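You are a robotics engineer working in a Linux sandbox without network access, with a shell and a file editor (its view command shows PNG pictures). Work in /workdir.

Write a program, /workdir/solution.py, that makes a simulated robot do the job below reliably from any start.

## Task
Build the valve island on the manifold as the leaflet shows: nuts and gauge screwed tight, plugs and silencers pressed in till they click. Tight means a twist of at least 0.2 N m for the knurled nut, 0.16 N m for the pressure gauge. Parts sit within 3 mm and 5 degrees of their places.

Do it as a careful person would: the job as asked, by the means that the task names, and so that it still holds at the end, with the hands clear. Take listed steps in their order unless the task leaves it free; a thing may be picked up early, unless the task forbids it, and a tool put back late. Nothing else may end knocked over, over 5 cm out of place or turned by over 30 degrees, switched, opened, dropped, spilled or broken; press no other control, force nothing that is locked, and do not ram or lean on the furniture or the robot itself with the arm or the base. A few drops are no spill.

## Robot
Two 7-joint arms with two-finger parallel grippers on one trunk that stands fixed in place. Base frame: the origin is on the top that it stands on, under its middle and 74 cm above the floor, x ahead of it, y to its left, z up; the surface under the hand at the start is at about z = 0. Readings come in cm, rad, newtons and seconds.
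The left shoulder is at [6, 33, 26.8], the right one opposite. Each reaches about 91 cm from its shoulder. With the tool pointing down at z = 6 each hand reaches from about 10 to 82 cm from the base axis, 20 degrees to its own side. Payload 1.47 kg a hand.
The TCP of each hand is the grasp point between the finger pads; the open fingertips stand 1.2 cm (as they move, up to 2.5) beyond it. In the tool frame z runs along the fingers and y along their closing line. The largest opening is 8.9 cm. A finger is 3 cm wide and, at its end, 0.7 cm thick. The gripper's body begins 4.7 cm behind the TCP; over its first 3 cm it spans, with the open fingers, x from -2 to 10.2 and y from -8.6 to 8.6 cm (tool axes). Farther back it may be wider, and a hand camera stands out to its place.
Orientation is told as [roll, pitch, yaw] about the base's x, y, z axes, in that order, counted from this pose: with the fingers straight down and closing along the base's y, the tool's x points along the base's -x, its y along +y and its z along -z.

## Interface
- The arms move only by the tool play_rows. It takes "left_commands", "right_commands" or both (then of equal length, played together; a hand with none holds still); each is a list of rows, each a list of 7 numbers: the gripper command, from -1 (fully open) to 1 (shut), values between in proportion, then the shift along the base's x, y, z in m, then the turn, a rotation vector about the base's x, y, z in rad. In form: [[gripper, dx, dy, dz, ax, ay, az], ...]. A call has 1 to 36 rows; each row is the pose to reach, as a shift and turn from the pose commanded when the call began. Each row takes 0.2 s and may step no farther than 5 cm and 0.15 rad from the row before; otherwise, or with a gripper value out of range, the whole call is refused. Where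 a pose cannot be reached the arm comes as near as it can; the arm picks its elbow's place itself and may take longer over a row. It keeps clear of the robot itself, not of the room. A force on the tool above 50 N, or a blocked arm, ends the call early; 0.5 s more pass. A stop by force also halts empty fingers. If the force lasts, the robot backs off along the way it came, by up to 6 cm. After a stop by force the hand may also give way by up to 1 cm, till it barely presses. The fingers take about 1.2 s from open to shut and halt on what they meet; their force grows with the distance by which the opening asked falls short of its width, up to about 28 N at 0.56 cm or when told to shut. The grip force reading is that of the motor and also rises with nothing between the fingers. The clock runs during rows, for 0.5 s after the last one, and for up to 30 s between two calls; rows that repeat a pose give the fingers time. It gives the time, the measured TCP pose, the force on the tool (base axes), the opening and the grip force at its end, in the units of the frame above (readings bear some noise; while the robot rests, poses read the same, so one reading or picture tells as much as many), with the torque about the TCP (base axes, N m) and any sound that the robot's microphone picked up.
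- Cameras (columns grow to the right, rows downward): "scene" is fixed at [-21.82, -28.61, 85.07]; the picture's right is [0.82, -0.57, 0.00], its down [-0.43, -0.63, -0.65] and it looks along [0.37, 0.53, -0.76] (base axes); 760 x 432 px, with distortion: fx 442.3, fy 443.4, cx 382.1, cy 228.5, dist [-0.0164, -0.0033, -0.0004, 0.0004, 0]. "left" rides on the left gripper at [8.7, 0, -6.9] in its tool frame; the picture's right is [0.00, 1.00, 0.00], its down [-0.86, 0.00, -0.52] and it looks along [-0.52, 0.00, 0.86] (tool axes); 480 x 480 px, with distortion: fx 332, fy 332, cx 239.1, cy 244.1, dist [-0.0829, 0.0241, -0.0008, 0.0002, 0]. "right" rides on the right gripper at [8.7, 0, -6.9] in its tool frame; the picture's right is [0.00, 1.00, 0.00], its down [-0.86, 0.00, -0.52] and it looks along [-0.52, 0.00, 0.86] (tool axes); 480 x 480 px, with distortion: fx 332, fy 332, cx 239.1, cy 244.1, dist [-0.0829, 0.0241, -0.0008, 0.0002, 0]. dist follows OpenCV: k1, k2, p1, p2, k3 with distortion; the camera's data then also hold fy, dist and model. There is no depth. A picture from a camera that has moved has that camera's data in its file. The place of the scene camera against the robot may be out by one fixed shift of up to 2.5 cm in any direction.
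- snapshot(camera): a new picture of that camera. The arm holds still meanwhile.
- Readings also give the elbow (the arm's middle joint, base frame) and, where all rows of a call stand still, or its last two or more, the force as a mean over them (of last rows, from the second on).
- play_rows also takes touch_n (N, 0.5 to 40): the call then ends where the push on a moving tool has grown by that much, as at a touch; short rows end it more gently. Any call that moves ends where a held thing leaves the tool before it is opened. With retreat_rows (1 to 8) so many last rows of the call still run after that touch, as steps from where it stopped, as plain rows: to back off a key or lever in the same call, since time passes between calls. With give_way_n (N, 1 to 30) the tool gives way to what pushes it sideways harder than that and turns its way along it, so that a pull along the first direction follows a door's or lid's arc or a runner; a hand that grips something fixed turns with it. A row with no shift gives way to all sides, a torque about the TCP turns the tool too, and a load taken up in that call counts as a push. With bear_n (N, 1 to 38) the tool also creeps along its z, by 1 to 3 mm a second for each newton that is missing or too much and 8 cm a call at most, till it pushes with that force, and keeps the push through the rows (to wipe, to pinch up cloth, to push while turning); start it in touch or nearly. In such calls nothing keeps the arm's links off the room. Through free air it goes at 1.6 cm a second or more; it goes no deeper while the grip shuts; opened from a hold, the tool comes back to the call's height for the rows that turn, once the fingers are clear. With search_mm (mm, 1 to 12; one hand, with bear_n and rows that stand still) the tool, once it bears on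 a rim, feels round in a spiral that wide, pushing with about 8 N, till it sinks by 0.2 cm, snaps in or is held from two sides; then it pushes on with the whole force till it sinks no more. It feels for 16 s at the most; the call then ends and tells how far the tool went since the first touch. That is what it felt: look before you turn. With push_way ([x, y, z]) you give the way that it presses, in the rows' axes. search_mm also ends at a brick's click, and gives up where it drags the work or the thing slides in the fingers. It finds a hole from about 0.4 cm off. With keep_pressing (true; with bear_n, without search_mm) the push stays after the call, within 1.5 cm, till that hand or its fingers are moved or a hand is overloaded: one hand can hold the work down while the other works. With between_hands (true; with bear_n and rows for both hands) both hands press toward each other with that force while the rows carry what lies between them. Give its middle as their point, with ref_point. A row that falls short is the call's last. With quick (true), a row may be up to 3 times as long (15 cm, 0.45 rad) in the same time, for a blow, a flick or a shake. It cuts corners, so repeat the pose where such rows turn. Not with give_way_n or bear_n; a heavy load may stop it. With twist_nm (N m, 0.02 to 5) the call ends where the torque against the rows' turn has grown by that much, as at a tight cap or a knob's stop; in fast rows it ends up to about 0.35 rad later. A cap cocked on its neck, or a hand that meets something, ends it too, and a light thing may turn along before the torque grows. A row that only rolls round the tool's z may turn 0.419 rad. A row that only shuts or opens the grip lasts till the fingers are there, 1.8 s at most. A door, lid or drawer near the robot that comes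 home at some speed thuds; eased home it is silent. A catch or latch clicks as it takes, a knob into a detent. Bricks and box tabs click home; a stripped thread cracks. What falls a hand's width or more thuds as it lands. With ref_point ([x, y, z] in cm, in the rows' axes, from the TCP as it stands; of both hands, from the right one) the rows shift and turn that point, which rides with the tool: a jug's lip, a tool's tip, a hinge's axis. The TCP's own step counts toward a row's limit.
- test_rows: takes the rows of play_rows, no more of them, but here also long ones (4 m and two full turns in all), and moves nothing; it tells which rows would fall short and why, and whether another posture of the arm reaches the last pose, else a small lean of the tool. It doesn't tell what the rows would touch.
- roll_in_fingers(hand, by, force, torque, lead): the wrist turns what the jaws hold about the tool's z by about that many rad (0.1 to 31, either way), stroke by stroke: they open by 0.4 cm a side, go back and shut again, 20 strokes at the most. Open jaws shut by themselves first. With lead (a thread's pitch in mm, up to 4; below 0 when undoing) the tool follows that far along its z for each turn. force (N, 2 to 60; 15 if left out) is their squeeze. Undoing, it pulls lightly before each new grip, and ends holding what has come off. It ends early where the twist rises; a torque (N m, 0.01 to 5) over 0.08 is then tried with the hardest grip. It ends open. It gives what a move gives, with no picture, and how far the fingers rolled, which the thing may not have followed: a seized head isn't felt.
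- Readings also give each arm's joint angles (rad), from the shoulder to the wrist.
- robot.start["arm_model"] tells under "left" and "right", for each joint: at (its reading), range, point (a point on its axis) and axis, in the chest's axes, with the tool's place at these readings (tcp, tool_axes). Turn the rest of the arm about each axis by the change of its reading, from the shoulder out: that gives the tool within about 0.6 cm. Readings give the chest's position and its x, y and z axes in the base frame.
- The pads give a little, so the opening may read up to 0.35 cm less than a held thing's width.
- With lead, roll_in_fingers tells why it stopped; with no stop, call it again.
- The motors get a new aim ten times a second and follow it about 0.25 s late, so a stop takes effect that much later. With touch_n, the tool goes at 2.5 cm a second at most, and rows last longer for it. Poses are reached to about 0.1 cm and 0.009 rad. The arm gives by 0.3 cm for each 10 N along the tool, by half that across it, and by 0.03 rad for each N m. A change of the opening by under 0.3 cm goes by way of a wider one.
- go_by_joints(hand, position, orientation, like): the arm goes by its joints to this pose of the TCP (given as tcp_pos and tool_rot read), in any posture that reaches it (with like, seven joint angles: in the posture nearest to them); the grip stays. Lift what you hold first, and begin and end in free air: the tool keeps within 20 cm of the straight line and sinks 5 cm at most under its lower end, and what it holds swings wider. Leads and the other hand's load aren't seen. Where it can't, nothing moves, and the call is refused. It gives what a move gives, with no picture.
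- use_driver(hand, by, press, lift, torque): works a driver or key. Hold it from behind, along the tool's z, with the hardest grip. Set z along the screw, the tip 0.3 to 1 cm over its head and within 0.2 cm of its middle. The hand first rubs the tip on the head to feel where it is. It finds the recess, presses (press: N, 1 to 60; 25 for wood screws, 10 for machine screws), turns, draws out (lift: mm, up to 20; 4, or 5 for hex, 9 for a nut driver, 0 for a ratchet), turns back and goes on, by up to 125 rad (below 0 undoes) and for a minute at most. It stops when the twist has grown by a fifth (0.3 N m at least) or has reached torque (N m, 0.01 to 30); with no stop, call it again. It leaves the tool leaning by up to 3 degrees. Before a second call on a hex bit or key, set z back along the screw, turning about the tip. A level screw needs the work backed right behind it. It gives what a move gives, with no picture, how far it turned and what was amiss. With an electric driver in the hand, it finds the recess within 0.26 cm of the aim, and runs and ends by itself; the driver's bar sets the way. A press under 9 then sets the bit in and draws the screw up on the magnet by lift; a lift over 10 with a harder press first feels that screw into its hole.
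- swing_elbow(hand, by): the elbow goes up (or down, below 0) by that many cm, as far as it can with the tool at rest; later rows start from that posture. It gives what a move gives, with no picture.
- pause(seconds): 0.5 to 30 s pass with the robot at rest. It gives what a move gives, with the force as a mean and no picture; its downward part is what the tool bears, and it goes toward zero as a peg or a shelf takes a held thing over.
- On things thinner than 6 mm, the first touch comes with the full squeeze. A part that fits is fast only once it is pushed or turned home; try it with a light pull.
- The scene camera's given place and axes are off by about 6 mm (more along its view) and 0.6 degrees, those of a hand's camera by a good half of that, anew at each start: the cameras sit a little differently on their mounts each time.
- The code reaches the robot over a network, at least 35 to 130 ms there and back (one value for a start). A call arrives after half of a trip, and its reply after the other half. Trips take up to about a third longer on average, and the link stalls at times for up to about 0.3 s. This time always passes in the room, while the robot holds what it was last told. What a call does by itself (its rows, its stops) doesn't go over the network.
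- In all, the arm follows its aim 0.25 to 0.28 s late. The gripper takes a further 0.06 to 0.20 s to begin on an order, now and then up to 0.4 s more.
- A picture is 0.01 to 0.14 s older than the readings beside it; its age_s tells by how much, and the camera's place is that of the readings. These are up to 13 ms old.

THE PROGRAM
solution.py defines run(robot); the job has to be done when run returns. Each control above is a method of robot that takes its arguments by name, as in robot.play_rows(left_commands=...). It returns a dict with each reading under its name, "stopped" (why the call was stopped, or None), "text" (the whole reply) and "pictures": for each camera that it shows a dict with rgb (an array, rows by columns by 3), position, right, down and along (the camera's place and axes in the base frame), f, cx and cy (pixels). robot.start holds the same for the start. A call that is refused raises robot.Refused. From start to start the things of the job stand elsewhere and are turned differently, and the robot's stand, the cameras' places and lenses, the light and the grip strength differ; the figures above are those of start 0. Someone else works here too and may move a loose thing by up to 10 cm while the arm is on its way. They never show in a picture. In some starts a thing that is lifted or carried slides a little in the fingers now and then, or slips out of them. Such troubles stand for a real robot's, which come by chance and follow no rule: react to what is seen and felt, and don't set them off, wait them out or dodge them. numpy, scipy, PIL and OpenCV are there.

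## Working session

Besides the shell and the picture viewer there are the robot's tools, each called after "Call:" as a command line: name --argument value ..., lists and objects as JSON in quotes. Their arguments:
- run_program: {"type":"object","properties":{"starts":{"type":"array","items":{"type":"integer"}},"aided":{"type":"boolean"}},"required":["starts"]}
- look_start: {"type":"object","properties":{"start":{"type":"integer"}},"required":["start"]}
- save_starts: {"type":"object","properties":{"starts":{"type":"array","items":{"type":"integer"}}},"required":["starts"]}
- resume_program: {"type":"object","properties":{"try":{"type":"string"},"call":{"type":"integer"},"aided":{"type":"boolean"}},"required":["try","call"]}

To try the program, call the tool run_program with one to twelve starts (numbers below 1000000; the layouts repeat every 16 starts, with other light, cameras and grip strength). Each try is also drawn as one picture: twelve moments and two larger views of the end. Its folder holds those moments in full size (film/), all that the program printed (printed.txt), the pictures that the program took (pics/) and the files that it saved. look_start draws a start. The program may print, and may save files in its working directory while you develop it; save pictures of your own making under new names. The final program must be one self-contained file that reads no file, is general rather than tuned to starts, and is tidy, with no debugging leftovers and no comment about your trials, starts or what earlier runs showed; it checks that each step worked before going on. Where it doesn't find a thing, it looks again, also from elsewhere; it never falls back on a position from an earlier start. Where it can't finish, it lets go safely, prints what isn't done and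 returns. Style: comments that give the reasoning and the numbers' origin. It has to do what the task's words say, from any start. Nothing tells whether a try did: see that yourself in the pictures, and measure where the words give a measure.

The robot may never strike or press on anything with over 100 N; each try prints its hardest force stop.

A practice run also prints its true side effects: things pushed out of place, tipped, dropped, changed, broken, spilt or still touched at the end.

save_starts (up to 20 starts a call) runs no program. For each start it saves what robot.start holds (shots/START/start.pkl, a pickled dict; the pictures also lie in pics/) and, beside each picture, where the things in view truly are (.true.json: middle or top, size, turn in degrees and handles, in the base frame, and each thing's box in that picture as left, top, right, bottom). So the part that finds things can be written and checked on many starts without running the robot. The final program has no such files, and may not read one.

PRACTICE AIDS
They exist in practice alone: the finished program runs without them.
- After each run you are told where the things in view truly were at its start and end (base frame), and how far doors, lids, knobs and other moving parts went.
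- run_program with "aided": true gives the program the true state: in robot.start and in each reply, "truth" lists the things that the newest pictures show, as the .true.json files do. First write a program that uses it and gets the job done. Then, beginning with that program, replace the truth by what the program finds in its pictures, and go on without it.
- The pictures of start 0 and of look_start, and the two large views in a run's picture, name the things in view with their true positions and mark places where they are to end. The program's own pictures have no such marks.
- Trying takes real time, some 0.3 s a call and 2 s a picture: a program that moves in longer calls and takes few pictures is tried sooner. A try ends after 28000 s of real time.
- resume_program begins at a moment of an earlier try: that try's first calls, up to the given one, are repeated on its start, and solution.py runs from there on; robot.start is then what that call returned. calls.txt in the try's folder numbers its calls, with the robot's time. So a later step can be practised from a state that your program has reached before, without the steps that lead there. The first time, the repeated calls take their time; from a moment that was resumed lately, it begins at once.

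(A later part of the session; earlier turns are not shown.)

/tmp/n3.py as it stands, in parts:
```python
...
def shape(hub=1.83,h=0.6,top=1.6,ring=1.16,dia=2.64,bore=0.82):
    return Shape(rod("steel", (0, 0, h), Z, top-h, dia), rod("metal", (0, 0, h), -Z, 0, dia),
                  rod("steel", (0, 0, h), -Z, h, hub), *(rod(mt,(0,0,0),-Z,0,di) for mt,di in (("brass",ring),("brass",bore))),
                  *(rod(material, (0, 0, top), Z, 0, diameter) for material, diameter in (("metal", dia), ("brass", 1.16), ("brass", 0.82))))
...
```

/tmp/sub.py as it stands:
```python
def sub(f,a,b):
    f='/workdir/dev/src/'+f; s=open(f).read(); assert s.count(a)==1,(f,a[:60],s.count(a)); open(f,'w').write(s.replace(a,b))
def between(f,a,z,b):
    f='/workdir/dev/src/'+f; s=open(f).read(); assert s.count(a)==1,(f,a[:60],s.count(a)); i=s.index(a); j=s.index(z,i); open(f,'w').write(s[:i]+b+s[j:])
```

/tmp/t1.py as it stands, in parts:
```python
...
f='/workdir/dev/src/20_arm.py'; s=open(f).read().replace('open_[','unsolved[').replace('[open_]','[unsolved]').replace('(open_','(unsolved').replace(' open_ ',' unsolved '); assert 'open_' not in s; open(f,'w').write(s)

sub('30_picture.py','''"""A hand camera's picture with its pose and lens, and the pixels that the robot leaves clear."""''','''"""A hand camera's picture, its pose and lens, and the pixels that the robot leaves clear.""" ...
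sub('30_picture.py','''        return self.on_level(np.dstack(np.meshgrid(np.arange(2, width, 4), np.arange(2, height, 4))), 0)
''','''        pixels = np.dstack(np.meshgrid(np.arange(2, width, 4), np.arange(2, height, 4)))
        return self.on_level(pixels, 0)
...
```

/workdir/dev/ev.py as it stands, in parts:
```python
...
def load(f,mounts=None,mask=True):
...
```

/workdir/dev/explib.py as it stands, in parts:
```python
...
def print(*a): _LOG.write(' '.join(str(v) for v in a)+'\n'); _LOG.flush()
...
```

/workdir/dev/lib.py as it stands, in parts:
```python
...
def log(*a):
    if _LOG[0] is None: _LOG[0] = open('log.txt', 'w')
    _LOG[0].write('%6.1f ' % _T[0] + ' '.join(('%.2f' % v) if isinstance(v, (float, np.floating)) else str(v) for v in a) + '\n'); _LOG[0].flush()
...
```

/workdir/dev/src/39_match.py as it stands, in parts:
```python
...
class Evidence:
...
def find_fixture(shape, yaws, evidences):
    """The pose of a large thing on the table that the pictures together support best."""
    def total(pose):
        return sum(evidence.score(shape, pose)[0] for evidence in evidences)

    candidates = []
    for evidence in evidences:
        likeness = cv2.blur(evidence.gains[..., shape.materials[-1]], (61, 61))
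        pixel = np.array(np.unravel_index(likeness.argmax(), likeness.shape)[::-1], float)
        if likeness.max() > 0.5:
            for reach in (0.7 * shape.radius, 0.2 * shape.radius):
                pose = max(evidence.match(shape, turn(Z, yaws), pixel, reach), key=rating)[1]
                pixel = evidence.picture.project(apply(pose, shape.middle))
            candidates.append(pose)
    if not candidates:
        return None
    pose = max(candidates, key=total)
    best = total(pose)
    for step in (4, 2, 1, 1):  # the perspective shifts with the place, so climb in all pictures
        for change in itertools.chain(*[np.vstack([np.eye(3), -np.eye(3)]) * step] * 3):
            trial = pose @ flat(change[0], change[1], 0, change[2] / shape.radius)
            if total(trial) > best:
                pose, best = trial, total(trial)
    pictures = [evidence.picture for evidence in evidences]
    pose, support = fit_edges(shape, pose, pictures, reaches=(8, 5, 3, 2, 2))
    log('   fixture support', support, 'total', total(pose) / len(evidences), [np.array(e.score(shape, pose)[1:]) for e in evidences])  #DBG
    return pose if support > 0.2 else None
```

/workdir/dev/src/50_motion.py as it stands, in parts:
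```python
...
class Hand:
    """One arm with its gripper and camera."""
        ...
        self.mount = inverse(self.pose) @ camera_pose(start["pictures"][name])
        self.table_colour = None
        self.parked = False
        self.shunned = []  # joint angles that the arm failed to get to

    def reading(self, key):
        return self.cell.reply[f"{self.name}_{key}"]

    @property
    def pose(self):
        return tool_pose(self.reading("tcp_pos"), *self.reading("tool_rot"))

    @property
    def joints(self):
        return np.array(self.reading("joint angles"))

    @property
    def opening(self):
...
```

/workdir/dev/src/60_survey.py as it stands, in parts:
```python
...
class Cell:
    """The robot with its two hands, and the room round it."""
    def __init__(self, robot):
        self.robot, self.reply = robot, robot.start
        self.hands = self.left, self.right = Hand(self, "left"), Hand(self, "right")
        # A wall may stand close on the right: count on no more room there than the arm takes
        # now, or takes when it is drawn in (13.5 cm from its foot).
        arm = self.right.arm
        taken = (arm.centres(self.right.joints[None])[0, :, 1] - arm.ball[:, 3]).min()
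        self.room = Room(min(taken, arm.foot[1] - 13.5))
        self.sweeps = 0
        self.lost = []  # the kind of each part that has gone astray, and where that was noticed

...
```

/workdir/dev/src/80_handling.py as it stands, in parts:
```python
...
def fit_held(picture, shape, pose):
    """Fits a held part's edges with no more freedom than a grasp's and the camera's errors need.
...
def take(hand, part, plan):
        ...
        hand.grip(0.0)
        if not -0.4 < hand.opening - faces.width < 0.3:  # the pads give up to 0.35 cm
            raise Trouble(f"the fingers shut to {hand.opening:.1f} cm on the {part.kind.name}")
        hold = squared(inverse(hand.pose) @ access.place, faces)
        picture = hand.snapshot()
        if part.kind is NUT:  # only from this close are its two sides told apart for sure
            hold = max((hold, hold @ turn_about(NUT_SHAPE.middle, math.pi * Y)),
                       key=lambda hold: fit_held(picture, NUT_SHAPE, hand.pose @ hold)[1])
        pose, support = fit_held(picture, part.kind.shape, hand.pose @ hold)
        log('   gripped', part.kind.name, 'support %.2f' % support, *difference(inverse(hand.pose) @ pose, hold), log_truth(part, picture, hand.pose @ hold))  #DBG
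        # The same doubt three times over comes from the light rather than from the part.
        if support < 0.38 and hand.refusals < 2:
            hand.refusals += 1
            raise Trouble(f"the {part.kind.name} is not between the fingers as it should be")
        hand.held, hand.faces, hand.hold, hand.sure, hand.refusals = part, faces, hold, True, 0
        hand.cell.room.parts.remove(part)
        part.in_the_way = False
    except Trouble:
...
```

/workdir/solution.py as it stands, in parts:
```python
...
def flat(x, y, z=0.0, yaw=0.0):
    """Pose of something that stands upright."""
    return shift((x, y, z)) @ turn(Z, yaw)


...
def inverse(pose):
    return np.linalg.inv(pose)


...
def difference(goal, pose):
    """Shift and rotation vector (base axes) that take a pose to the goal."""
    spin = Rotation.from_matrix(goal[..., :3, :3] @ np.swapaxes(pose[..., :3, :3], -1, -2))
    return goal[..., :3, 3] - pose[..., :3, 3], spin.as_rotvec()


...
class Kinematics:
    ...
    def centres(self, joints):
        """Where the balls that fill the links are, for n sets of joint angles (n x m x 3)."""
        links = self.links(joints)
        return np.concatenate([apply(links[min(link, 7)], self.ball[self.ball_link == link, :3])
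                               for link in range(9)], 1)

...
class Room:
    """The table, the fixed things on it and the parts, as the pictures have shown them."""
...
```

```bash
cd /workdir; export OMP_NUM_THREADS=1 OPENBLAS_NUM_THREADS=1; (python /tmp/u2.py > /tmp/u2.out 2>&1 &) ; timeout 500 python /tmp/k4.py '024_start*' 2>&1 | tail -14 | cut -c1-200; tail -8 /tmp/u2.out | cut -c1-200; head -30 /tmp/f2.py | cut -c1-200
```

```text
70 57s leaf [ 22.11 -10.91] 0.01 sup ['0.58', '0.65'] [2, 2, 4, 1, 4, 2, 4] []
71 55s leaf [ 23.59 -10.1 ] 0.00 sup ['0.66', '0.82'] [2, 2, 4, 1, 4, 2, 4] ['extra gauge [ 16.21 -29.87   2.1 ] t90']
72 57s leaf [ 21.74 -10.34] 0.13 sup ['0.58', '0.71'] [2, 2, 4, 1, 4, 2, 4] []
73 49s leaf [24.48 -4.59] -0.02 sup ['0.47', '0.88'] [2, 2, 4, 1, 4, 2, 4] []
74 49s leaf [24.68 -2.88] 0.11 sup ['0.62', '0.83'] [2, 2, 4, 1, 4, 2, 4] []
75 51s leaf [24.75 -0.97] 0.13 sup ['0.69', '0.94'] [2, 2, 4, 1, 4, 2, 4] []
76 53s leaf [23.49  2.56] -0.17 sup ['0.60', '0.90'] [2, 2, 4, 1, 4, 2, 4] []
78 49s leaf [23.82  6.78] -0.17 sup ['0.51', '0.65'] [2, 2, 4, 1, 4, 2, 4] []
81 42s leaf [19.55 -3.72] 0.07 sup ['0.61', '0.93'] [2, 2, 4, 1, 4, 2, 4] []
82 35s leaf [22.82 -2.67] -0.01 sup ['0.55', '0.95'] [2, 2, 4, 1, 4, 2, 4] []
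import sys; sys.path.insert(0,'/workdir/dev')
from ev import *
import collections
from multiprocessing import Pool
L=pickle.load(open('/tmp/fallen.pkl','rb'))
def upright_pose(t):
    k=kind_of(t); T=flat(0,0,0,math.radians(t['yaw']+90)); return k,shift(t['centre']-apply(T,k.shape.middle))@T
_last={}
def prep(f,t):
    d=os.path.dirname(f); R,mounts=room_of(d); P=load(f,mounts)
    R.parts=[Part(*upright_pose(u),10) for u in P.truth if kind_of(u) and u['tilt']<3]
    key=(d,P.hand)
    if key not in _last:
        for g in sorted(glob.glob(d+'/p00*over.pkl')):
            Q=load(g,mounts)
            if Q.hand==P.hand: _last[key]=Q.balance(R.expected(Q),None); break
    P.balance(R.expected(P,R.parts),_last.get(key)); return R,P
def one(i):
    f,t,dist=L[i]; R,P=prep(f,t); pos=np.array(t['centre']); px=P.project(pos); k=kind_of(t)
    if np.abs(px-240).max()>215 or not P.shows(px[None]+np.array([[0,0],[12,0],[-12,0],[0,12],[0,-12]])).all(): return None
    if P.d['hold'][P.hand=='right'][0] is not None: return None
    ev=R.evidence(P); size=1/P.scale_at(P.on_level(P.centre,2.0))
    S=[s for s in ev.surprises() if np.linalg.norm(s-px)*size<k.shape.radius+.3]
    found=None
    for s in S[:2]:
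        found=ev.identify(s,R.levels(P,s))
        if found: break
    res='nosurp' if not S else 'none' if found is None else 'KIND' if found.kind is not k else 'tilt' if abs(math.degrees(tilt_of(found.pose))-t['tilt'])>12 else 'pos' if np.linalg.norm(found.middle-p
    if found is not None and res=='ok' and not R.fits_in(found): res='nofit'
    return i,res,P.scale_at(pos),None if found is None else (found.kind.name,round(math.degrees(tilt_of(found.pose))),round(found.sharpness))
```

```bash
cat > /tmp/t3.py <<'EOF'
import sys; sys.path.insert(0,'/tmp')
from sub import *
between('50_motion.py','''    @property
    def force(self):''','''    @property
    def other(self):''','')
sub('60_survey.py','''        self.hands = self.left, self.right = Hand(self, "left"), Hand(self, "right")
''','''        right = Hand(self, "right")
        self.hands = Hand(self, "left"), right
''')
sub('60_survey.py','''        arm = self.right.arm
        taken = (arm.centres(self.right.joints[None])[0, :, 1] - arm.ball[:, 3]).min()
        self.room = Room(min(taken, arm.foot[1] - 13.5))
''','''        taken = (right.arm.centres(right.joints[None])[0, :, 1] - right.arm.ball[:, 3]).min()
        self.room = Room(min(taken, right.arm.foot[1] - 13.5))
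''')
sub('80_handling.py','''        pose, support = fit_held(picture, part.kind.shape, hand.pose @ hold)
        log('   gripped', part.kind.name, 'support %.2f' % support, *difference(inverse(hand.pose) @ pose, hold), log_truth''','''        _, support = fit_held(picture, part.kind.shape, hand.pose @ hold)
        log('   gripped', part.kind.name, 'support %.2f' % support, *difference(inverse(hand.pose) @ _, hold), log_truth''')
sub('39_match.py','''            trial = pose @ flat(change[0], change[1], 0, change[2] / shape.radius)
            if total(trial) > best:
                pose, best = trial, total(trial)
''','''            nearby = pose @ flat(change[0], change[1], 0, change[2] / shape.radius)
            if total(nearby) > best:
                pose, best = nearby, total(nearby)
''')
EOF
python /tmp/t3.py; cd /workdir; grep -nE "\.(left|right)\b|\.force\b" dev/src/*.py | cut -c1-140; python dev/build.py final; python /tmp/unused.py; awk 'length($0)>100' solution.py; python -B -c "
import solution, pickle
class R: pass
r=R(); r.start=pickle.load(open('runs/026_start'+sorted(__import__('glob').glob('runs/026_start*'))[0].split('start')[-1]+'/start.pkl','rb'))
c=solution.Cell(r); print([h.name for h in c.hands], c.room.right_limit)"; sleep 45; tail -8 /tmp/u2.out | cut -c1-200; md5sum solution.py; cp solution.py dev/final_A.py
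```

```text
/workdir/solution.py 2879 lines
unused top []
unused methods []
unread attrs set()
['left', 'right'] -46.5076
plug 70 mean [1.53 2.51 3.06] share 0.72 sup [0.46 0.56 0.7 ]
nut 60 mean [0.38 1.57 2.47] share 1.0 sup [0.59 0.71 0.84]
silencer 41 mean [1.42 2.24 3.19] share 0.52 sup [0.4  0.56 0.68]
gauge 26 mean [1.56 2.31 2.89] share 0.64 sup [0.44 0.61 0.78]
blue valve 39 mean [2.8  3.   3.38] share 0.69 sup [0.56 0.71 0.9 ]
gold valve 40 mean [1.64 3.13 3.61] share 0.51 sup [0.41 0.55 0.84]
coil 63 mean [2.6  2.97 3.56] share 1.0 sup [0.71 0.82 0.92]
time 0.9779532578256395
9275c8d5d7a09330711cb079f756b9e0  solution.py
```

```bash
head -12 /tmp/u2.out | cut -c1-160; pgrep -fa "u2.py|k4.py" | head -3
```

```text
32:23_other2 NONE white silencer 0
34:24_coil NONE black coil 0
38:16_plug2 NONE grey plug 90
39:29_valve NONE gold stroke valve 0
plug 70 mean [1.53 2.51 3.06] share 0.72 sup [0.46 0.56 0.7 ]
nut 60 mean [0.38 1.57 2.47] share 1.0 sup [0.59 0.71 0.84]
silencer 41 mean [1.42 2.24 3.19] share 0.52 sup [0.4  0.56 0.68]
gauge 26 mean [1.56 2.31 2.89] share 0.64 sup [0.44 0.61 0.78]
blue valve 39 mean [2.8  3.   3.38] share 0.69 sup [0.56 0.71 0.9 ]
gold valve 40 mean [1.64 3.13 3.61] share 0.51 sup [0.41 0.55 0.84]
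coil 63 mean [2.6  2.97 3.56] share 1.0 sup [0.71 0.82 0.92]
time 0.9779532578256395
```

Call:
run_program --starts '[128,129,130,131,132,133,134,135,136,137]'

```text
start 128: the program ran to its end; ended at 1528 s after 750 calls; force stops 0; side effects: none; picture: runs/027_start128/film.png
truly, at the start (base frame, cm): blue lift valve middle [34.8, 36.2, 1.8], turned -104.0 degrees; black coil middle [31.2, 46.7, 1.4], turned 67.0 degrees; gold stroke valve middle [33.1, 24.6, 1.8], turned -4.0 degrees; black coil middle [40.6, 49.0, 1.4], turned -51.0 degrees; blue lift valve middle [6.8, 52.1, 1.8], turned -136.0 degrees; black coil middle [28.0, 65.0, 1.4], turned 53.0 degrees; knurled nut middle [26.2, -1.6, 2.8], turned -76.0 degrees; grey plug middle [8.9, 8.0, 1.6], turned -60.0 degrees; knurled nut middle [19.1, -5.4, 2.8], turned -67.0 degrees; grey plug middle [10.8, -18.4, 1.6], turned 100.0 degrees; knurled nut middle [21.7, -10.3, 2.8], turned -104.0 degrees; grey plug middle [29.0, 11.6, 1.6], turned 61.0 degrees; knurled nut middle [28.4, -10.9, 2.8], turned -122.0 degrees; grey plug middle [40.9, -6.0, 1.6], turned 156.0 degrees; white silencer middle [48.5, -7.5, 2.3], turned 4.0 degrees; white silencer middle [28.8, 26.0, 2.3], turned 18.0 degrees
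truly, at the end (base frame, cm): blue lift valve middle [20.7, 32.4, 4.6], turned -90.0 degrees; black coil middle [21.2, 15.6, 7.2], turned -90.0 degrees; gold stroke valve middle [20.8, 26.8, 4.6], turned -90.0 degrees; black coil middle [21.2, 26.8, 7.2], turned -90.0 degrees; gold stroke valve middle [20.8, 21.2, 4.6], turned -90.0 degrees; black coil middle [21.2, 32.4, 7.2], turned -90.0 degrees; blue lift valve middle [20.8, 15.6, 4.6], turned -90.0 degrees; black coil middle [21.2, 21.2, 7.2], turned -90.0 degrees; knurled nut middle [23.4, 32.4, 9.4], turned -95.0 degrees; grey plug middle [18.2, 32.4, 9.4], turned -90.0 degrees; knurled nut middle [23.4, 15.6, 9.4], turned -65.0 degrees; grey plug middle [18.3, 15.6, 9.4], turned -90.0 degrees; knurled nut middle [23.4, 21.2, 9.4], turned -79.0 degrees; grey plug middle [18.3, 21.2, 9.4], turned -91.0 degrees; knurled nut middle [23.4, 26.8, 9.4], turned -96.0 degrees; grey plug middle [18.3, 26.8, 9.4], turned -89.0 degrees
The valve island is built.

start 129: the program ran to its end; ended at 1486 s after 736 calls; force stops 0; side effects: none; picture: runs/027_start129/film.png
truly, at the start (base frame, cm): blue lift valve middle [38.5, -16.0, 1.8], turned 159.0 degrees; black coil middle [35.6, 0.2, 1.4], turned -151.0 degrees; gold stroke valve middle [30.9, 23.5, 1.8], turned -88.0 degrees; black coil middle [42.1, 10.5, 1.4], turned -40.0 degrees; gold stroke valve middle [29.4, 32.8, 1.8], turned -37.0 degrees; black coil middle [49.3, 20.0, 1.4], turned 110.0 degrees; blue lift valve middle [8.8, -7.0, 1.8], turned 164.0 degrees; black coil middle [28.1, 11.4, 1.4], turned 107.0 degrees; knurled nut middle [35.7, -49.9, 2.8], turned -102.0 degrees; grey plug middle [20.1, -67.3,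 1.6], turned 166.0 degrees; knurled nut middle [24.2, -53.5, 2.8], turned -100.0 degrees; grey plug middle [18.6, -15.3, 1.1], turned -168.0 degrees; knurled nut middle [29.5, -55.1, 2.8], turned -113.0 degrees; grey plug middle [38.6, -39.8, 1.6], turned -21.0 degrees; knurled nut middle [35.3, -55.6, 2.8], turned -81.0 degrees; grey plug middle [41.0, -63.2, 1.6], turned -97.0 degrees
truly, at the end (base frame, cm): blue lift valve middle [25.8, -12.6, 4.6], turned -90.0 degrees; black coil middle [26.2, -18.1, 7.2], turned -92.0 degrees; gold stroke valve middle [25.8, -23.8, 4.6], turned -90.0 degrees; black coil middle [26.2, -23.8, 7.2], turned -90.0 degrees; gold stroke valve middle [25.7, -18.2, 4.6], turned -90.0 degrees; black coil middle [26.2, -29.4, 7.2], turned -90.0 degrees; blue lift valve middle [25.8, -29.4, 4.6], turned -90.0 degrees; black coil middle [26.2, -12.5, 7.2], turned -92.0 degrees; knurled nut middle [28.4, -12.6, 9.4], turned -57.0 degrees; grey plug middle [23.3, -12.5, 9.4], turned -90.0 degrees; knurled nut middle [28.4, -23.8, 9.4], turned -53.0 degrees; grey plug middle [23.2, -29.3, 9.5], turned -90.0 degrees; knurled nut middle [28.4, -29.4, 9.4], turned -66.0 degrees; grey plug middle [23.3, -23.9, 9.4], turned -90.0 degrees; knurled nut middle [28.4, -18.2, 9.4], turned -33.0 degrees; grey plug middle [23.2, -18.0, 9.4], turned -90.0 degrees
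The valve island is built.

start 130: the program ran to its end; ended at 1600 s after 794 calls; force stops 0; side effects: none; picture: runs/027_start130/film.png
truly, at the start (base frame, cm): blue lift valve middle [40.9, 2.6, 1.8], turned 91.0 degrees; black coil middle [11.7, -5.4, 1.4], turned -60.0 degrees; gold stroke valve middle [10.3, -19.4, 1.8], turned -13.0 degrees; black coil middle [41.4, -17.7, 1.4], turned -89.0 degrees; gold stroke valve middle [4.6, 12.5, 1.8], turned -176.0 degrees; black coil middle [18.4, 24.7, 1.4], turned 133.0 degrees; blue lift valve middle [50.6, 8.5, 1.8], turned -2.0 degrees; black coil middle [30.3, 33.4, 1.4], turned -93.0 degrees; knurled nut middle [34.7, -49.4, 2.8], turned -95.0 degrees; grey plug middle [41.9, -48.4, 1.8], turned -21.0 degrees; knurled nut middle [28.3, -49.7, 2.8], turned -92.0 degrees; grey plug middle [13.3, -48.6, 1.6], turned 175.0 degrees; knurled nut middle [27.4, -57.4, 2.8], turned -56.0 degrees; grey plug middle [17.7, -68.9, 1.6], turned 85.0 degrees; knurled nut middle [23.2, -49.9, 2.8], turned -93.0 degrees; grey plug middle [40.9, -39.8, 1.6], turned 99.0 degrees
truly, at the end (base frame, cm): blue lift valve middle [25.8, -29.4, 4.6], turned -90.0 degrees; black coil middle [26.2, -18.2, 7.2], turned -90.0 degrees; gold stroke valve middle [25.8, -18.2, 4.6], turned -89.0 degrees; black coil middle [26.2, -12.6, 7.2], turned -90.0 degrees; gold stroke valve middle [25.8, -23.8, 4.6], turned -90.0 degrees; black coil middle [26.2, -29.4, 7.2], turned -90.0 degrees; blue lift valve middle [25.7, -12.6, 4.6], turned -90.0 degrees; black coil middle [26.2, -23.8, 7.2], turned -90.0 degrees; knurled nut middle [28.4, -18.2, 9.4], turned -45.0 degrees; grey plug middle [23.3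, -29.4, 9.4], turned -90.0 degrees; knurled nut middle [28.4, -29.4, 9.4], turned -66.0 degrees; grey plug middle [23.3, -18.2, 9.4], turned -90.0 degrees; knurled nut middle [28.4, -12.6, 9.4], turned 1.0 degrees; grey plug middle [23.3, -23.8, 9.4], turned -90.0 degrees; knurled nut middle [28.4, -23.8, 9.4], turned -45.0 degrees; grey plug middle [23.3, -12.6, 9.5], turned -90.0 degrees
The valve island is built.

start 131: the program ran to its end; ended at 1282 s after 634 calls; force stops 0; side effects: none; picture: runs/027_start131/film.png
truly, at the start (base frame, cm): blue lift valve middle [38.4, 54.1, 1.8], turned 23.0 degrees; gold stroke valve middle [39.5, 37.5, 1.8], turned 25.0 degrees; black coil middle [24.5, 42.2, 1.4], turned 163.0 degrees; gold stroke valve middle [18.7, 58.9, 1.8], turned 82.0 degrees; black coil middle [36.7, 70.5, 1.4], turned -148.0 degrees; blue lift valve middle [49.0, 42.2, 1.8], turned -77.0 degrees; black coil middle [54.0, 58.6, 1.4], turned -119.0 degrees; knurled nut middle [37.0, -1.1, 2.8], turned -85.0 degrees; grey plug middle [48.5, -2.5, 1.6], turned -150.0 degrees; knurled nut middle [39.7, -9.8, 2.8], turned -73.0 degrees; grey plug middle [43.6, 17.1, 1.6], turned -33.0 degrees; knurled nut middle [31.7, -3.9, 2.8], turned -105.0 degrees; grey plug middle [40.2, 11.0, 1.6], turned -82.0 degrees; knurled nut middle [34.6, -14.1, 2.8], turned -78.0 degrees; grey plug middle [23.0, -3.2, 1.6], turned 163.0 degrees; white silencer middle [22.1, 7.0, 2.3], turned 158.0 degrees
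truly, at the end (base frame, cm): blue lift valve middle [30.8, 15.6, 4.6], turned -90.0 degrees; black coil middle [31.2, 21.2, 7.2], turned -90.0 degrees; gold stroke valve middle [30.7, 26.8, 4.6], turned -90.0 degrees; black coil middle [31.2, 15.6, 7.2], turned -90.0 degrees; gold stroke valve middle [30.8, 21.2, 4.6], turned -90.0 degrees; black coil middle [31.2, 32.4, 7.2], turned -90.0 degrees; blue lift valve middle [30.8, 32.4, 4.6], turned -90.0 degrees; black coil middle [31.2, 26.8, 7.2], turned -90.0 degrees; knurled nut middle [33.4, 15.6, 9.4], turned -102.0 degrees; grey plug middle [28.3, 21.2, 9.4], turned -90.0 degrees; knurled nut middle [33.4, 21.2, 9.4], turned -64.0 degrees; grey plug middle [28.3, 32.4, 9.4], turned -90.0 degrees; knurled nut middle [33.4, 32.4, 9.4], turned -80.0 degrees; grey plug middle [28.2, 26.8, 9.4], turned -90.0 degrees; knurled nut middle [33.4, 26.8, 9.4], turned -41.0 degrees; grey plug middle [28.3, 15.6, 9.4], turned -91.0 degrees
The valve island is built.

start 132: the program ran to its end; ended at 1591 s after 828 calls; force stops 0; side effects: none; picture: runs/027_start132/film.png
truly, at the start (base frame, cm): blue lift valve middle [46.9, 29.2, 1.8], turned -170.0 degrees; black coil middle [36.4, -3.0, 1.4], turned -148.0 degrees; gold stroke valve middle [12.4, -6.5, 1.8], turned 120.0 degrees; black coil middle [24.7, 5.1, 1.4], turned -84.0 degrees; gold stroke valve middle [14.4, 7.0, 1.8], turned 87.0 degrees; black coil middle [55.0, 10.8, 1.4], turned 140.0 degrees; blue lift valve middle [2.0, 11.9, 1.8], turned 94.0 degrees; black coil middle [32.4, 28.7, 1.4], turned -133.0 degrees; knurled nut middle [24.3, -47.5, 2.8], turned -100.0 degrees; grey plug middle [13.4, -45.4, 1.6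], turned 25.0 degrees; knurled nut middle [28.7, -50.2, 2.8], turned -100.0 degrees; grey plug middle [14.3, -50.8, 1.6], turned -117.0 degrees; knurled nut middle [24.3, -60.2, 2.8], turned -70.0 degrees; grey plug middle [42.8, -50.5, 1.6], turned -172.0 degrees; knurled nut middle [23.5, -54.7, 2.8], turned -76.0 degrees; grey plug middle [31.2, -41.5, 1.6], turned 83.0 degrees
truly, at the end (base frame, cm): blue lift valve middle [25.8, -12.6, 4.6], turned -90.0 degrees; black coil middle [26.2, -18.1, 7.2], turned -91.0 degrees; gold stroke valve middle [25.8, -18.2, 4.6], turned -90.0 degrees; black coil middle [26.2, -12.6, 7.2], turned -90.0 degrees; gold stroke valve middle [25.8, -23.8, 4.6], turned -90.0 degrees; black coil middle [26.2, -23.8, 7.2], turned -89.0 degrees; blue lift valve middle [25.8, -29.4, 4.6], turned -90.0 degrees; black coil middle [26.2, -29.3, 7.2], turned -92.0 degrees; knurled nut middle [28.4, -29.4, 9.4], turned -72.0 degrees; grey plug middle [23.2, -29.2, 9.4], turned -90.0 degrees; knurled nut middle [28.4, -18.2, 9.4], turned -59.0 degrees; grey plug middle [23.3, -12.6, 9.4], turned -90.0 degrees; knurled nut middle [28.4, -12.6, 9.4], turned 2.0 degrees; grey plug middle [23.3, -18.1, 9.4], turned -90.0 degrees; knurled nut middle [28.4, -23.8, 9.4], turned -34.0 degrees; grey plug middle [23.3, -23.9, 9.4], turned -90.0 degrees
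The valve island is built.

start 133: the program ran to its end; ended at 1362 s after 684 calls; force stops 0; side effects: none; picture: runs/027_start133/film.png
truly, at the start (base frame, cm): blue lift valve middle [40.2, 52.2, 1.8], turned -54.0 degrees; black coil middle [41.3, 40.9, 1.4], turned -14.0 degrees; gold stroke valve middle [11.4, 54.3, 1.8], turned -127.0 degrees; black coil middle [42.6, 26.0, 1.4], turned 62.0 degrees; gold stroke valve middle [62.6, 46.9, 1.8], turned -180.0 degrees; black coil middle [50.4, 64.1, 1.4], turned -58.0 degrees; blue lift valve middle [28.3, 70.1, 1.8], turned 153.0 degrees; black coil middle [19.3, 42.8, 1.4], turned 176.0 degrees; knurled nut middle [37.7, -2.2, 2.8], turned -91.0 degrees; grey plug middle [17.8, 30.2, 1.6], turned 49.0 degrees; knurled nut middle [36.6, -6.7, 2.8], turned -94.0 degrees; grey plug middle [28.4, -24.6, 1.6], turned -103.0 degrees; knurled nut middle [31.9, -6.2, 2.8], turned -109.0 degrees; grey plug middle [46.9, -20.4, 1.6], turned -119.0 degrees; knurled nut middle [35.6, -15.8, 2.8], turned -97.0 degrees; grey plug middle [22.5, -16.6, 1.1], turned -112.0 degrees
truly, at the end (base frame, cm): blue lift valve middle [30.8, 32.4, 4.6], turned -90.0 degrees; black coil middle [31.2, 32.4, 7.2], turned -90.0 degrees; gold stroke valve middle [30.8, 21.2, 4.6], turned -90.0 degrees; black coil middle [31.2, 26.8, 7.2], turned -90.0 degrees; gold stroke valve middle [30.7, 26.8, 4.6], turned -90.0 degrees; black coil middle [31.2, 21.2, 7.2], turned -90.0 degrees; blue lift valve middle [30.7, 15.6, 4.6], turned -90.0 degrees; black coil middle [31.2, 15.6, 7.2], turned -90.0 degrees; knurled nut middle [33.4, 32.4, 9.4], turned -65.0 degrees; grey plug middle [28.3, 32.4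, 9.4], turned -90.0 degrees; knurled nut middle [33.4, 15.6, 9.4], turned -92.0 degrees; grey plug middle [28.3, 21.2, 9.4], turned -90.0 degrees; knurled nut middle [33.4, 26.8, 9.4], turned -86.0 degrees; grey plug middle [28.2, 26.7, 9.5], turned -90.0 degrees; knurled nut middle [33.4, 21.2, 9.4], turned -74.0 degrees; grey plug middle [28.2, 15.6, 9.4], turned -90.0 degrees
The valve island is built.

start 134: the program ran to its end; ended at 1397 s after 735 calls; force stops 0; side effects: none; picture: runs/027_start134/film.png
truly, at the start (base frame, cm): blue lift valve middle [34.3, 36.5, 1.8], turned 76.0 degrees; black coil middle [31.5, 13.2, 1.4], turned 1.0 degrees; gold stroke valve middle [15.1, -4.1, 1.8], turned 14.0 degrees; black coil middle [41.6, 2.6, 1.4], turned 174.0 degrees; gold stroke valve middle [6.5, 18.2, 1.8], turned -173.0 degrees; black coil middle [18.1, 14.3, 1.4], turned 48.0 degrees; blue lift valve middle [8.9, 6.8, 1.8], turned -170.0 degrees; black coil middle [56.1, 4.3, 1.4], turned -112.0 degrees; knurled nut middle [24.2, -37.1, 2.8], turned -93.0 degrees; grey plug middle [12.6, -14.4, 1.6], turned -96.0 degrees; knurled nut middle [33.8, -42.8, 2.8], turned -81.0 degrees; grey plug middle [33.3, -27.3, 1.6], turned -86.0 degrees; knurled nut middle [30.4, -48.2, 2.8], turned -99.0 degrees; grey plug middle [42.2, -49.2, 1.6], turned 65.0 degrees; knurled nut middle [27.8, -42.6, 2.8], turned -93.0 degrees; grey plug middle [42.2, -41.6, 1.1], turned 106.0 degrees
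truly, at the end (base frame, cm): blue lift valve middle [25.8, -2.6, 4.6], turned -90.0 degrees; black coil middle [26.2, -13.8, 7.2], turned -90.0 degrees; gold stroke valve middle [25.7, -8.2, 4.6], turned -90.0 degrees; black coil middle [26.2, -2.6, 7.2], turned -90.0 degrees; gold stroke valve middle [25.8, -13.8, 4.6], turned -90.0 degrees; black coil middle [26.2, -8.2, 7.2], turned -90.0 degrees; blue lift valve middle [25.8, -19.4, 4.6], turned -90.0 degrees; black coil middle [26.2, -19.4, 7.2], turned -89.0 degrees; knurled nut middle [28.4, -19.4, 9.4], turned -133.0 degrees; grey plug middle [23.2, -13.8, 9.4], turned -90.0 degrees; knurled nut middle [28.4, -2.6, 9.4], turned -47.0 degrees; grey plug middle [23.3, -8.2, 9.4], turned -90.0 degrees; knurled nut middle [28.4, -8.2, 9.4], turned -43.0 degrees; grey plug middle [23.3, -2.6, 9.4], turned -90.0 degrees; knurled nut middle [28.4, -13.8, 9.4], turned -45.0 degrees; grey plug middle [23.2, -19.4, 9.4], turned -92.0 degrees
The valve island is built.

start 135: the program ran to its end; ended at 1502 s after 755 calls; force stops 0; side effects: none; picture: runs/027_start135/film.png
truly, at the start (base frame, cm): blue lift valve middle [41.5, -7.0, 1.8], turned -66.0 degrees; black coil middle [39.1, 3.7, 1.4], turned -85.0 degrees; gold stroke valve middle [27.2, 21.2, 1.8], turned 27.0 degrees; black coil middle [21.0, 37.0, 1.4], turned -55.0 degrees; gold stroke valve middle [8.6, 7.9, 1.8], turned 122.0 degrees; black coil middle [42.0, 14.2, 1.4], turned 16.0 degrees; blue lift valve middle [11.6, 16.9, 1.8], turned -55.0 degrees; black coil middle [40.4, 27.7, 1.4], turned -1.0 degrees; knurled nut middle [24.2, -35.7, 2.8], turned -87.0 degrees; grey plug middle [42.5, -50.4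, 1.6], turned -84.0 degrees; knurled nut middle [29.5, -43.7, 2.8], turned -116.0 degrees; knurled nut middle [35.8, -49.1, 2.8], turned -58.0 degrees; grey plug middle [33.9, -27.5, 1.6], turned -63.0 degrees; white silencer middle [31.3, -32.1, 2.3], turned -150.0 degrees; white silencer middle [15.5, -12.7, 2.3], turned 23.0 degrees; pressure gauge middle [16.2, -29.8, 2.1], turned -83.0 degrees
truly, at the end (base frame, cm): blue lift valve middle [25.8, -2.6, 4.6], turned -90.0 degrees; black coil middle [26.2, -2.6, 7.2], turned -90.0 degrees; gold stroke valve middle [25.8, -13.8, 4.6], turned -90.0 degrees; black coil middle [26.2, -19.4, 7.2], turned -90.0 degrees; gold stroke valve middle [25.8, -8.2, 4.6], turned -90.0 degrees; black coil middle [26.2, -8.2, 7.2], turned -90.0 degrees; blue lift valve middle [25.8, -19.4, 4.6], turned -90.0 degrees; black coil middle [26.2, -13.8, 7.2], turned -90.0 degrees; knurled nut middle [28.4, -19.4, 9.4], turned -132.0 degrees; grey plug middle [23.2, -2.5, 9.4], turned -90.0 degrees; knurled nut middle [28.4, -13.8, 9.4], turned -23.0 degrees; grey plug middle [23.2, -19.4, 9.4], turned -89.0 degrees; knurled nut middle [28.4, -8.2, 9.4], turned -69.0 degrees; grey plug middle [23.3, -13.8, 9.4], turned -90.0 degrees; knurled nut middle [28.4, -2.6, 9.4], turned 9.0 degrees; grey plug middle [23.3, -8.1, 9.4], turned -90.0 degrees
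The valve island is built.

start 136: the program ran to its end; ended at 1230 s after 604 calls; force stops 0; side effects: none; picture: runs/027_start136/film.png
truly, at the start (base frame, cm): blue lift valve middle [43.7, 30.2, 1.8], turned -35.0 degrees; black coil middle [8.1, -8.7, 1.4], turned 76.0 degrees; gold stroke valve middle [38.4, -12.6, 1.8], turned -146.0 degrees; black coil middle [32.3, 12.2, 1.4], turned 85.0 degrees; gold stroke valve middle [35.8, 37.4, 1.8], turned -13.0 degrees; black coil middle [14.7, 7.3, 1.4], turned 31.0 degrees; blue lift valve middle [36.6, 1.9, 1.8], turned -15.0 degrees; black coil middle [11.7, 24.3, 1.4], turned -59.0 degrees; knurled nut middle [31.9, -42.0, 2.8], turned -94.0 degrees; grey plug middle [33.1, -28.2, 1.6], turned -98.0 degrees; knurled nut middle [33.6, -47.4, 2.8], turned -105.0 degrees; grey plug middle [45.8, -58.3, 1.6], turned 99.0 degrees; knurled nut middle [26.1, -47.6, 2.8], turned -102.0 degrees; knurled nut middle [26.5, -52.6, 2.8], turned -111.0 degrees; white silencer middle [16.5, -22.5, 2.3], turned -111.0 degrees; white silencer middle [40.1, -55.4, 2.3], turned -128.0 degrees
truly, at the end (base frame, cm): blue lift valve middle [25.8, -24.4, 4.6], turned -90.0 degrees; black coil middle [26.2, -18.8, 7.2], turned -90.0 degrees; gold stroke valve middle [25.8, -13.2, 4.6], turned -90.0 degrees; black coil middle [26.2, -13.2, 7.2], turned -89.0 degrees; gold stroke valve middle [25.8, -18.8, 4.6], turned -90.0 degrees; black coil middle [26.2, -24.4, 7.2], turned -90.0 degrees; blue lift valve middle [25.8, -7.6, 4.6], turned -90.0 degrees; black coil middle [26.2, -7.6, 7.2], turned -90.0 degrees; knurled nut middle [29.4, -37.5, 1.2], turned 60.0 degrees; grey plug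 middle [33.1, -28.2, 1.6], turned -98.0 degrees; knurled nut middle [28.4, -7.6, 9.4], turned -50.0 degrees; grey plug middle [45.8, -58.3, 1.6], turned 99.0 degrees; knurled nut middle [28.4, -18.8, 9.4], turned -57.0 degrees; grey plug middle [15.7, -44.1, 1.6], turned 140.0 degrees; knurled nut middle [28.4, -13.2, 9.4], turned -44.0 degrees; grey plug middle [18.3, -60.7, 1.6], turned -126.0 degrees
Stopped, gave up on the nut of station 4: no hand gets at a nut. Not done: nut of station 4, plug of station 1, plug of station 2, plug of station 3, plug of station 4, far silencer, near silencer, gauge.

start 137: the program ran to its end; ended at 1405 s after 699 calls; force stops 0; side effects: none; picture: runs/027_start137/film.png
truly, at the start (base frame, cm): blue lift valve middle [36.4, -1.2, 1.8], turned 120.0 degrees; black coil middle [5.5, 18.3, 1.4], turned 130.0 degrees; gold stroke valve middle [45.7, 13.9, 1.8], turned -58.0 degrees; black coil middle [23.1, 14.9, 1.4], turned -21.0 degrees; gold stroke valve middle [23.6, 44.7, 1.8], turned 49.0 degrees; black coil middle [37.2, 35.1, 1.4], turned -89.0 degrees; blue lift valve middle [33.3, 13.5, 1.8], turned 67.0 degrees; black coil middle [34.8, 24.0, 1.4], turned -139.0 degrees; knurled nut middle [20.1, -36.3, 2.8], turned -96.0 degrees; grey plug middle [11.1, -52.9, 1.6], turned -168.0 degrees; knurled nut middle [28.3, -38.9, 2.8], turned -74.0 degrees; grey plug middle [30.6, -23.8, 1.6], turned -141.0 degrees; knurled nut middle [19.8, -45.8, 2.8], turned -64.0 degrees; grey plug middle [10.2, -46.7, 1.6], turned 36.0 degrees; knurled nut middle [28.1, -46.5, 2.8], turned -71.0 degrees; grey plug middle [39.5, -52.6, 1.6], turned -43.0 degrees
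truly, at the end (base frame, cm): blue lift valve middle [20.8, -2.6, 4.6], turned -90.0 degrees; black coil middle [21.2, -19.4, 7.2], turned -90.0 degrees; gold stroke valve middle [20.8, -8.2, 4.6], turned -90.0 degrees; black coil middle [21.2, -8.2, 7.2], turned -90.0 degrees; gold stroke valve middle [20.7, -13.8, 4.6], turned -90.0 degrees; black coil middle [21.2, -13.8, 7.2], turned -90.0 degrees; blue lift valve middle [20.7, -19.4, 4.6], turned -90.0 degrees; black coil middle [21.2, -2.6, 7.2], turned -90.0 degrees; knurled nut middle [23.4, -13.8, 9.4], turned 90.0 degrees; grey plug middle [18.2, -8.2, 9.4], turned -90.0 degrees; knurled nut middle [23.4, -2.6, 9.4], turned -29.0 degrees; grey plug middle [18.3, -2.7, 9.4], turned -90.0 degrees; knurled nut middle [23.4, -19.4, 9.4], turned -64.0 degrees; grey plug middle [18.2, -19.4, 9.4], turned -90.0 degrees; knurled nut middle [23.4, -8.2, 9.4], turned 3.0 degrees; grey plug middle [18.2, -13.8, 9.4], turned -90.0 degrees
The valve island is built.
```

```bash
cd /workdir; md5sum solution.py dev/final_A.py; ls runs/027_start136 runs/027_start136/film; ls runs/027_start136/pics | wc -l; wc -l runs/027_start136/calls.txt; tail -60 runs/027_start136/calls.txt | cut -c1-130
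```

```text
9275c8d5d7a09330711cb079f756b9e0  solution.py
9275c8d5d7a09330711cb079f756b9e0  dev/final_A.py
runs/027_start136:
calls.txt
film
film.png
pics
printed.txt
solution.py

runs/027_start136/film:
00_0s.png
01_36s.png
02_69s.png
03_122s.png
04_202s.png
05_285s.png
06_395s.png
07_563s.png
08_782s.png
09_914s.png
10_1072s.png
11_1230s.png
180
604 runs/027_start136/calls.txt
545 1070.0 s play_rows
546 1072.1 s go_by_joints
547 1072.2 s snapshot
548 1074.6 s play_rows
549 1077.4 s play_rows
550 1080.4 s play_rows
551 1082.0 s play_rows
552 1083.0 s play_rows
553 1083.9 s play_rows
554 1089.1 s go_by_joints
555 1090.1 s play_rows
556 1092.6 s play_rows
557 1094.2 s play_rows
558 1097.3 s play_rows
559 1102.3 s play_rows
560 1104.7 s play_rows
561 1109.5 s play_rows
562 1111.9 s play_rows
563 1116.6 s play_rows
564 1119.0 s play_rows
565 1123.3 s play_rows
566 1125.7 s play_rows
567 1130.4 s play_rows
568 1132.7 s play_rows
569 1137.4 s play_rows
570 1139.8 s play_rows
571 1144.2 s play_rows
572 1146.5 s play_rows
573 1151.4 s play_rows
574 1153.8 s play_rows
575 1158.3 s play_rows
576 1160.7 s play_rows
577 1166.3 s play_rows
578 1168.7 s play_rows
579 1173.0 s play_rows
580 1174.6 s play_rows
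581 1175.6 s play_rows
582 1176.5 s play_rows
583 1177.5 s play_rows
584 1178.5 s play_rows
585 1179.4 s play_rows
586 1180.6 s play_rows
587 1181.8 s play_rows
588 1182.5 s play_rows
589 1182.6 s snapshot
590 1186.3 s play_rows
591 1188.0 s go_by_joints
592 1190.2 s play_rows
593 1193.1 s play_rows
594 1195.3 s play_rows
595 1196.0 s play_rows
596 1197.2 s play_rows
597 1198.2 s play_rows
598 1199.6 s go_by_joints
599 1199.6 s snapshot
600 1204.3 s go_by_joints
601 1204.4 s snapshot
602 1210.7 s go_by_joints
603 1210.8 s snapshot
604 1229.5 s go_by_joints
```

View /workdir/runs/027_start136/film.png

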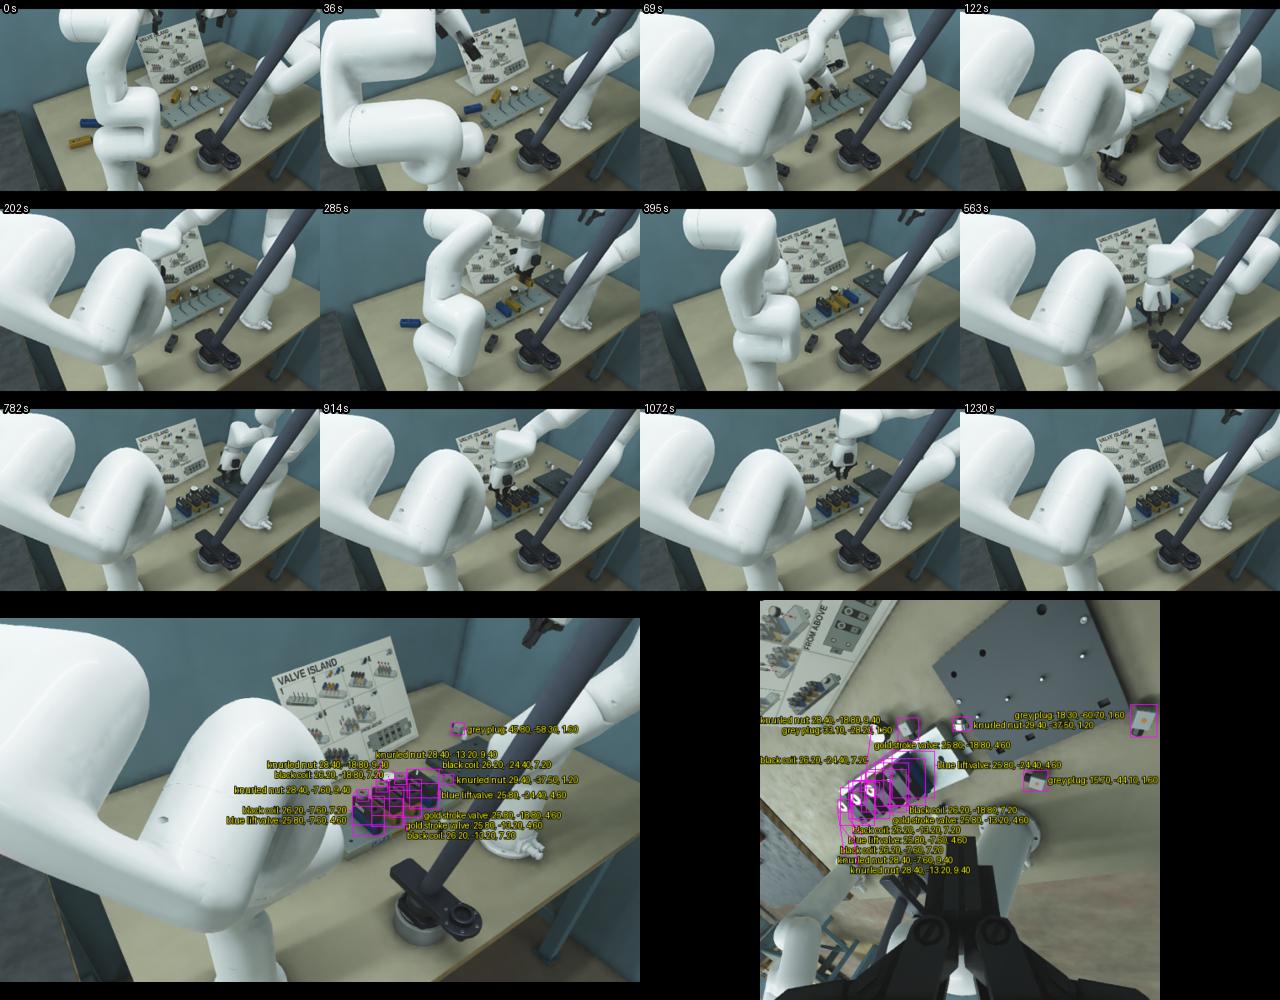

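```bash
cd /workdir/runs/027_start136; ls pics | grep png | tail -34 | tr '\n' ' '; echo; grep -n snapshot calls.txt | tail -34 | cut -d: -f2 | cut -d' ' -f1,2 | tr '\n' ';'; python - <<'EOF'
import glob,cv2,numpy as np
fs=sorted(glob.glob('pics/*.png'))[-24:]
ims=[cv2.putText(cv2.resize(cv2.imread(f),(280,280),interpolation=cv2.INTER_AREA),f[5:-4],(4,16),0,0.5,(0,255,255),1) for f in fs]
cv2.imwrite('/tmp/m.png',np.vstack([np.hstack(ims[i:i+6]) for i in range(0,24,6)]))
EOF
```

```text
336_right.png 340_right.png 346_right.png 354_left.png 357_left.png 365_left.png 373_right.png 375_right.png 382_right.png 396_left.png 399_left.png 404_left.png 421_left.png 429_left.png 440_left.png 449_left.png 454_right.png 460_right.png 467_left.png 472_right.png 477_right.png 481_right.png 527_right.png 530_right.png 538_right.png 542_right.png 586_right.png 589_right.png 594_right.png 599_right.png 642_right.png 653_right.png 655_right.png 657_right.png 
297 559.4;300 564.3;306 574.1;314 587.5;317 591.9;324 603.1;332 614.9;334 625.0;340 638.1;353 670.5;356 683.4;361 695.5;377 727.3;385 738.5;395 751.2;404 766.2;409 775.6;414 785.5;421 794.3;426 805.3;431 814.2;435 818.7;478 925.2;481 928.8;489 941.0;493 945.6;535 1055.6;538 1059.1;543 1067.7;547 1072.2;589 1182.6;599 1199.6;601 1204.4;603 1210.8;
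```

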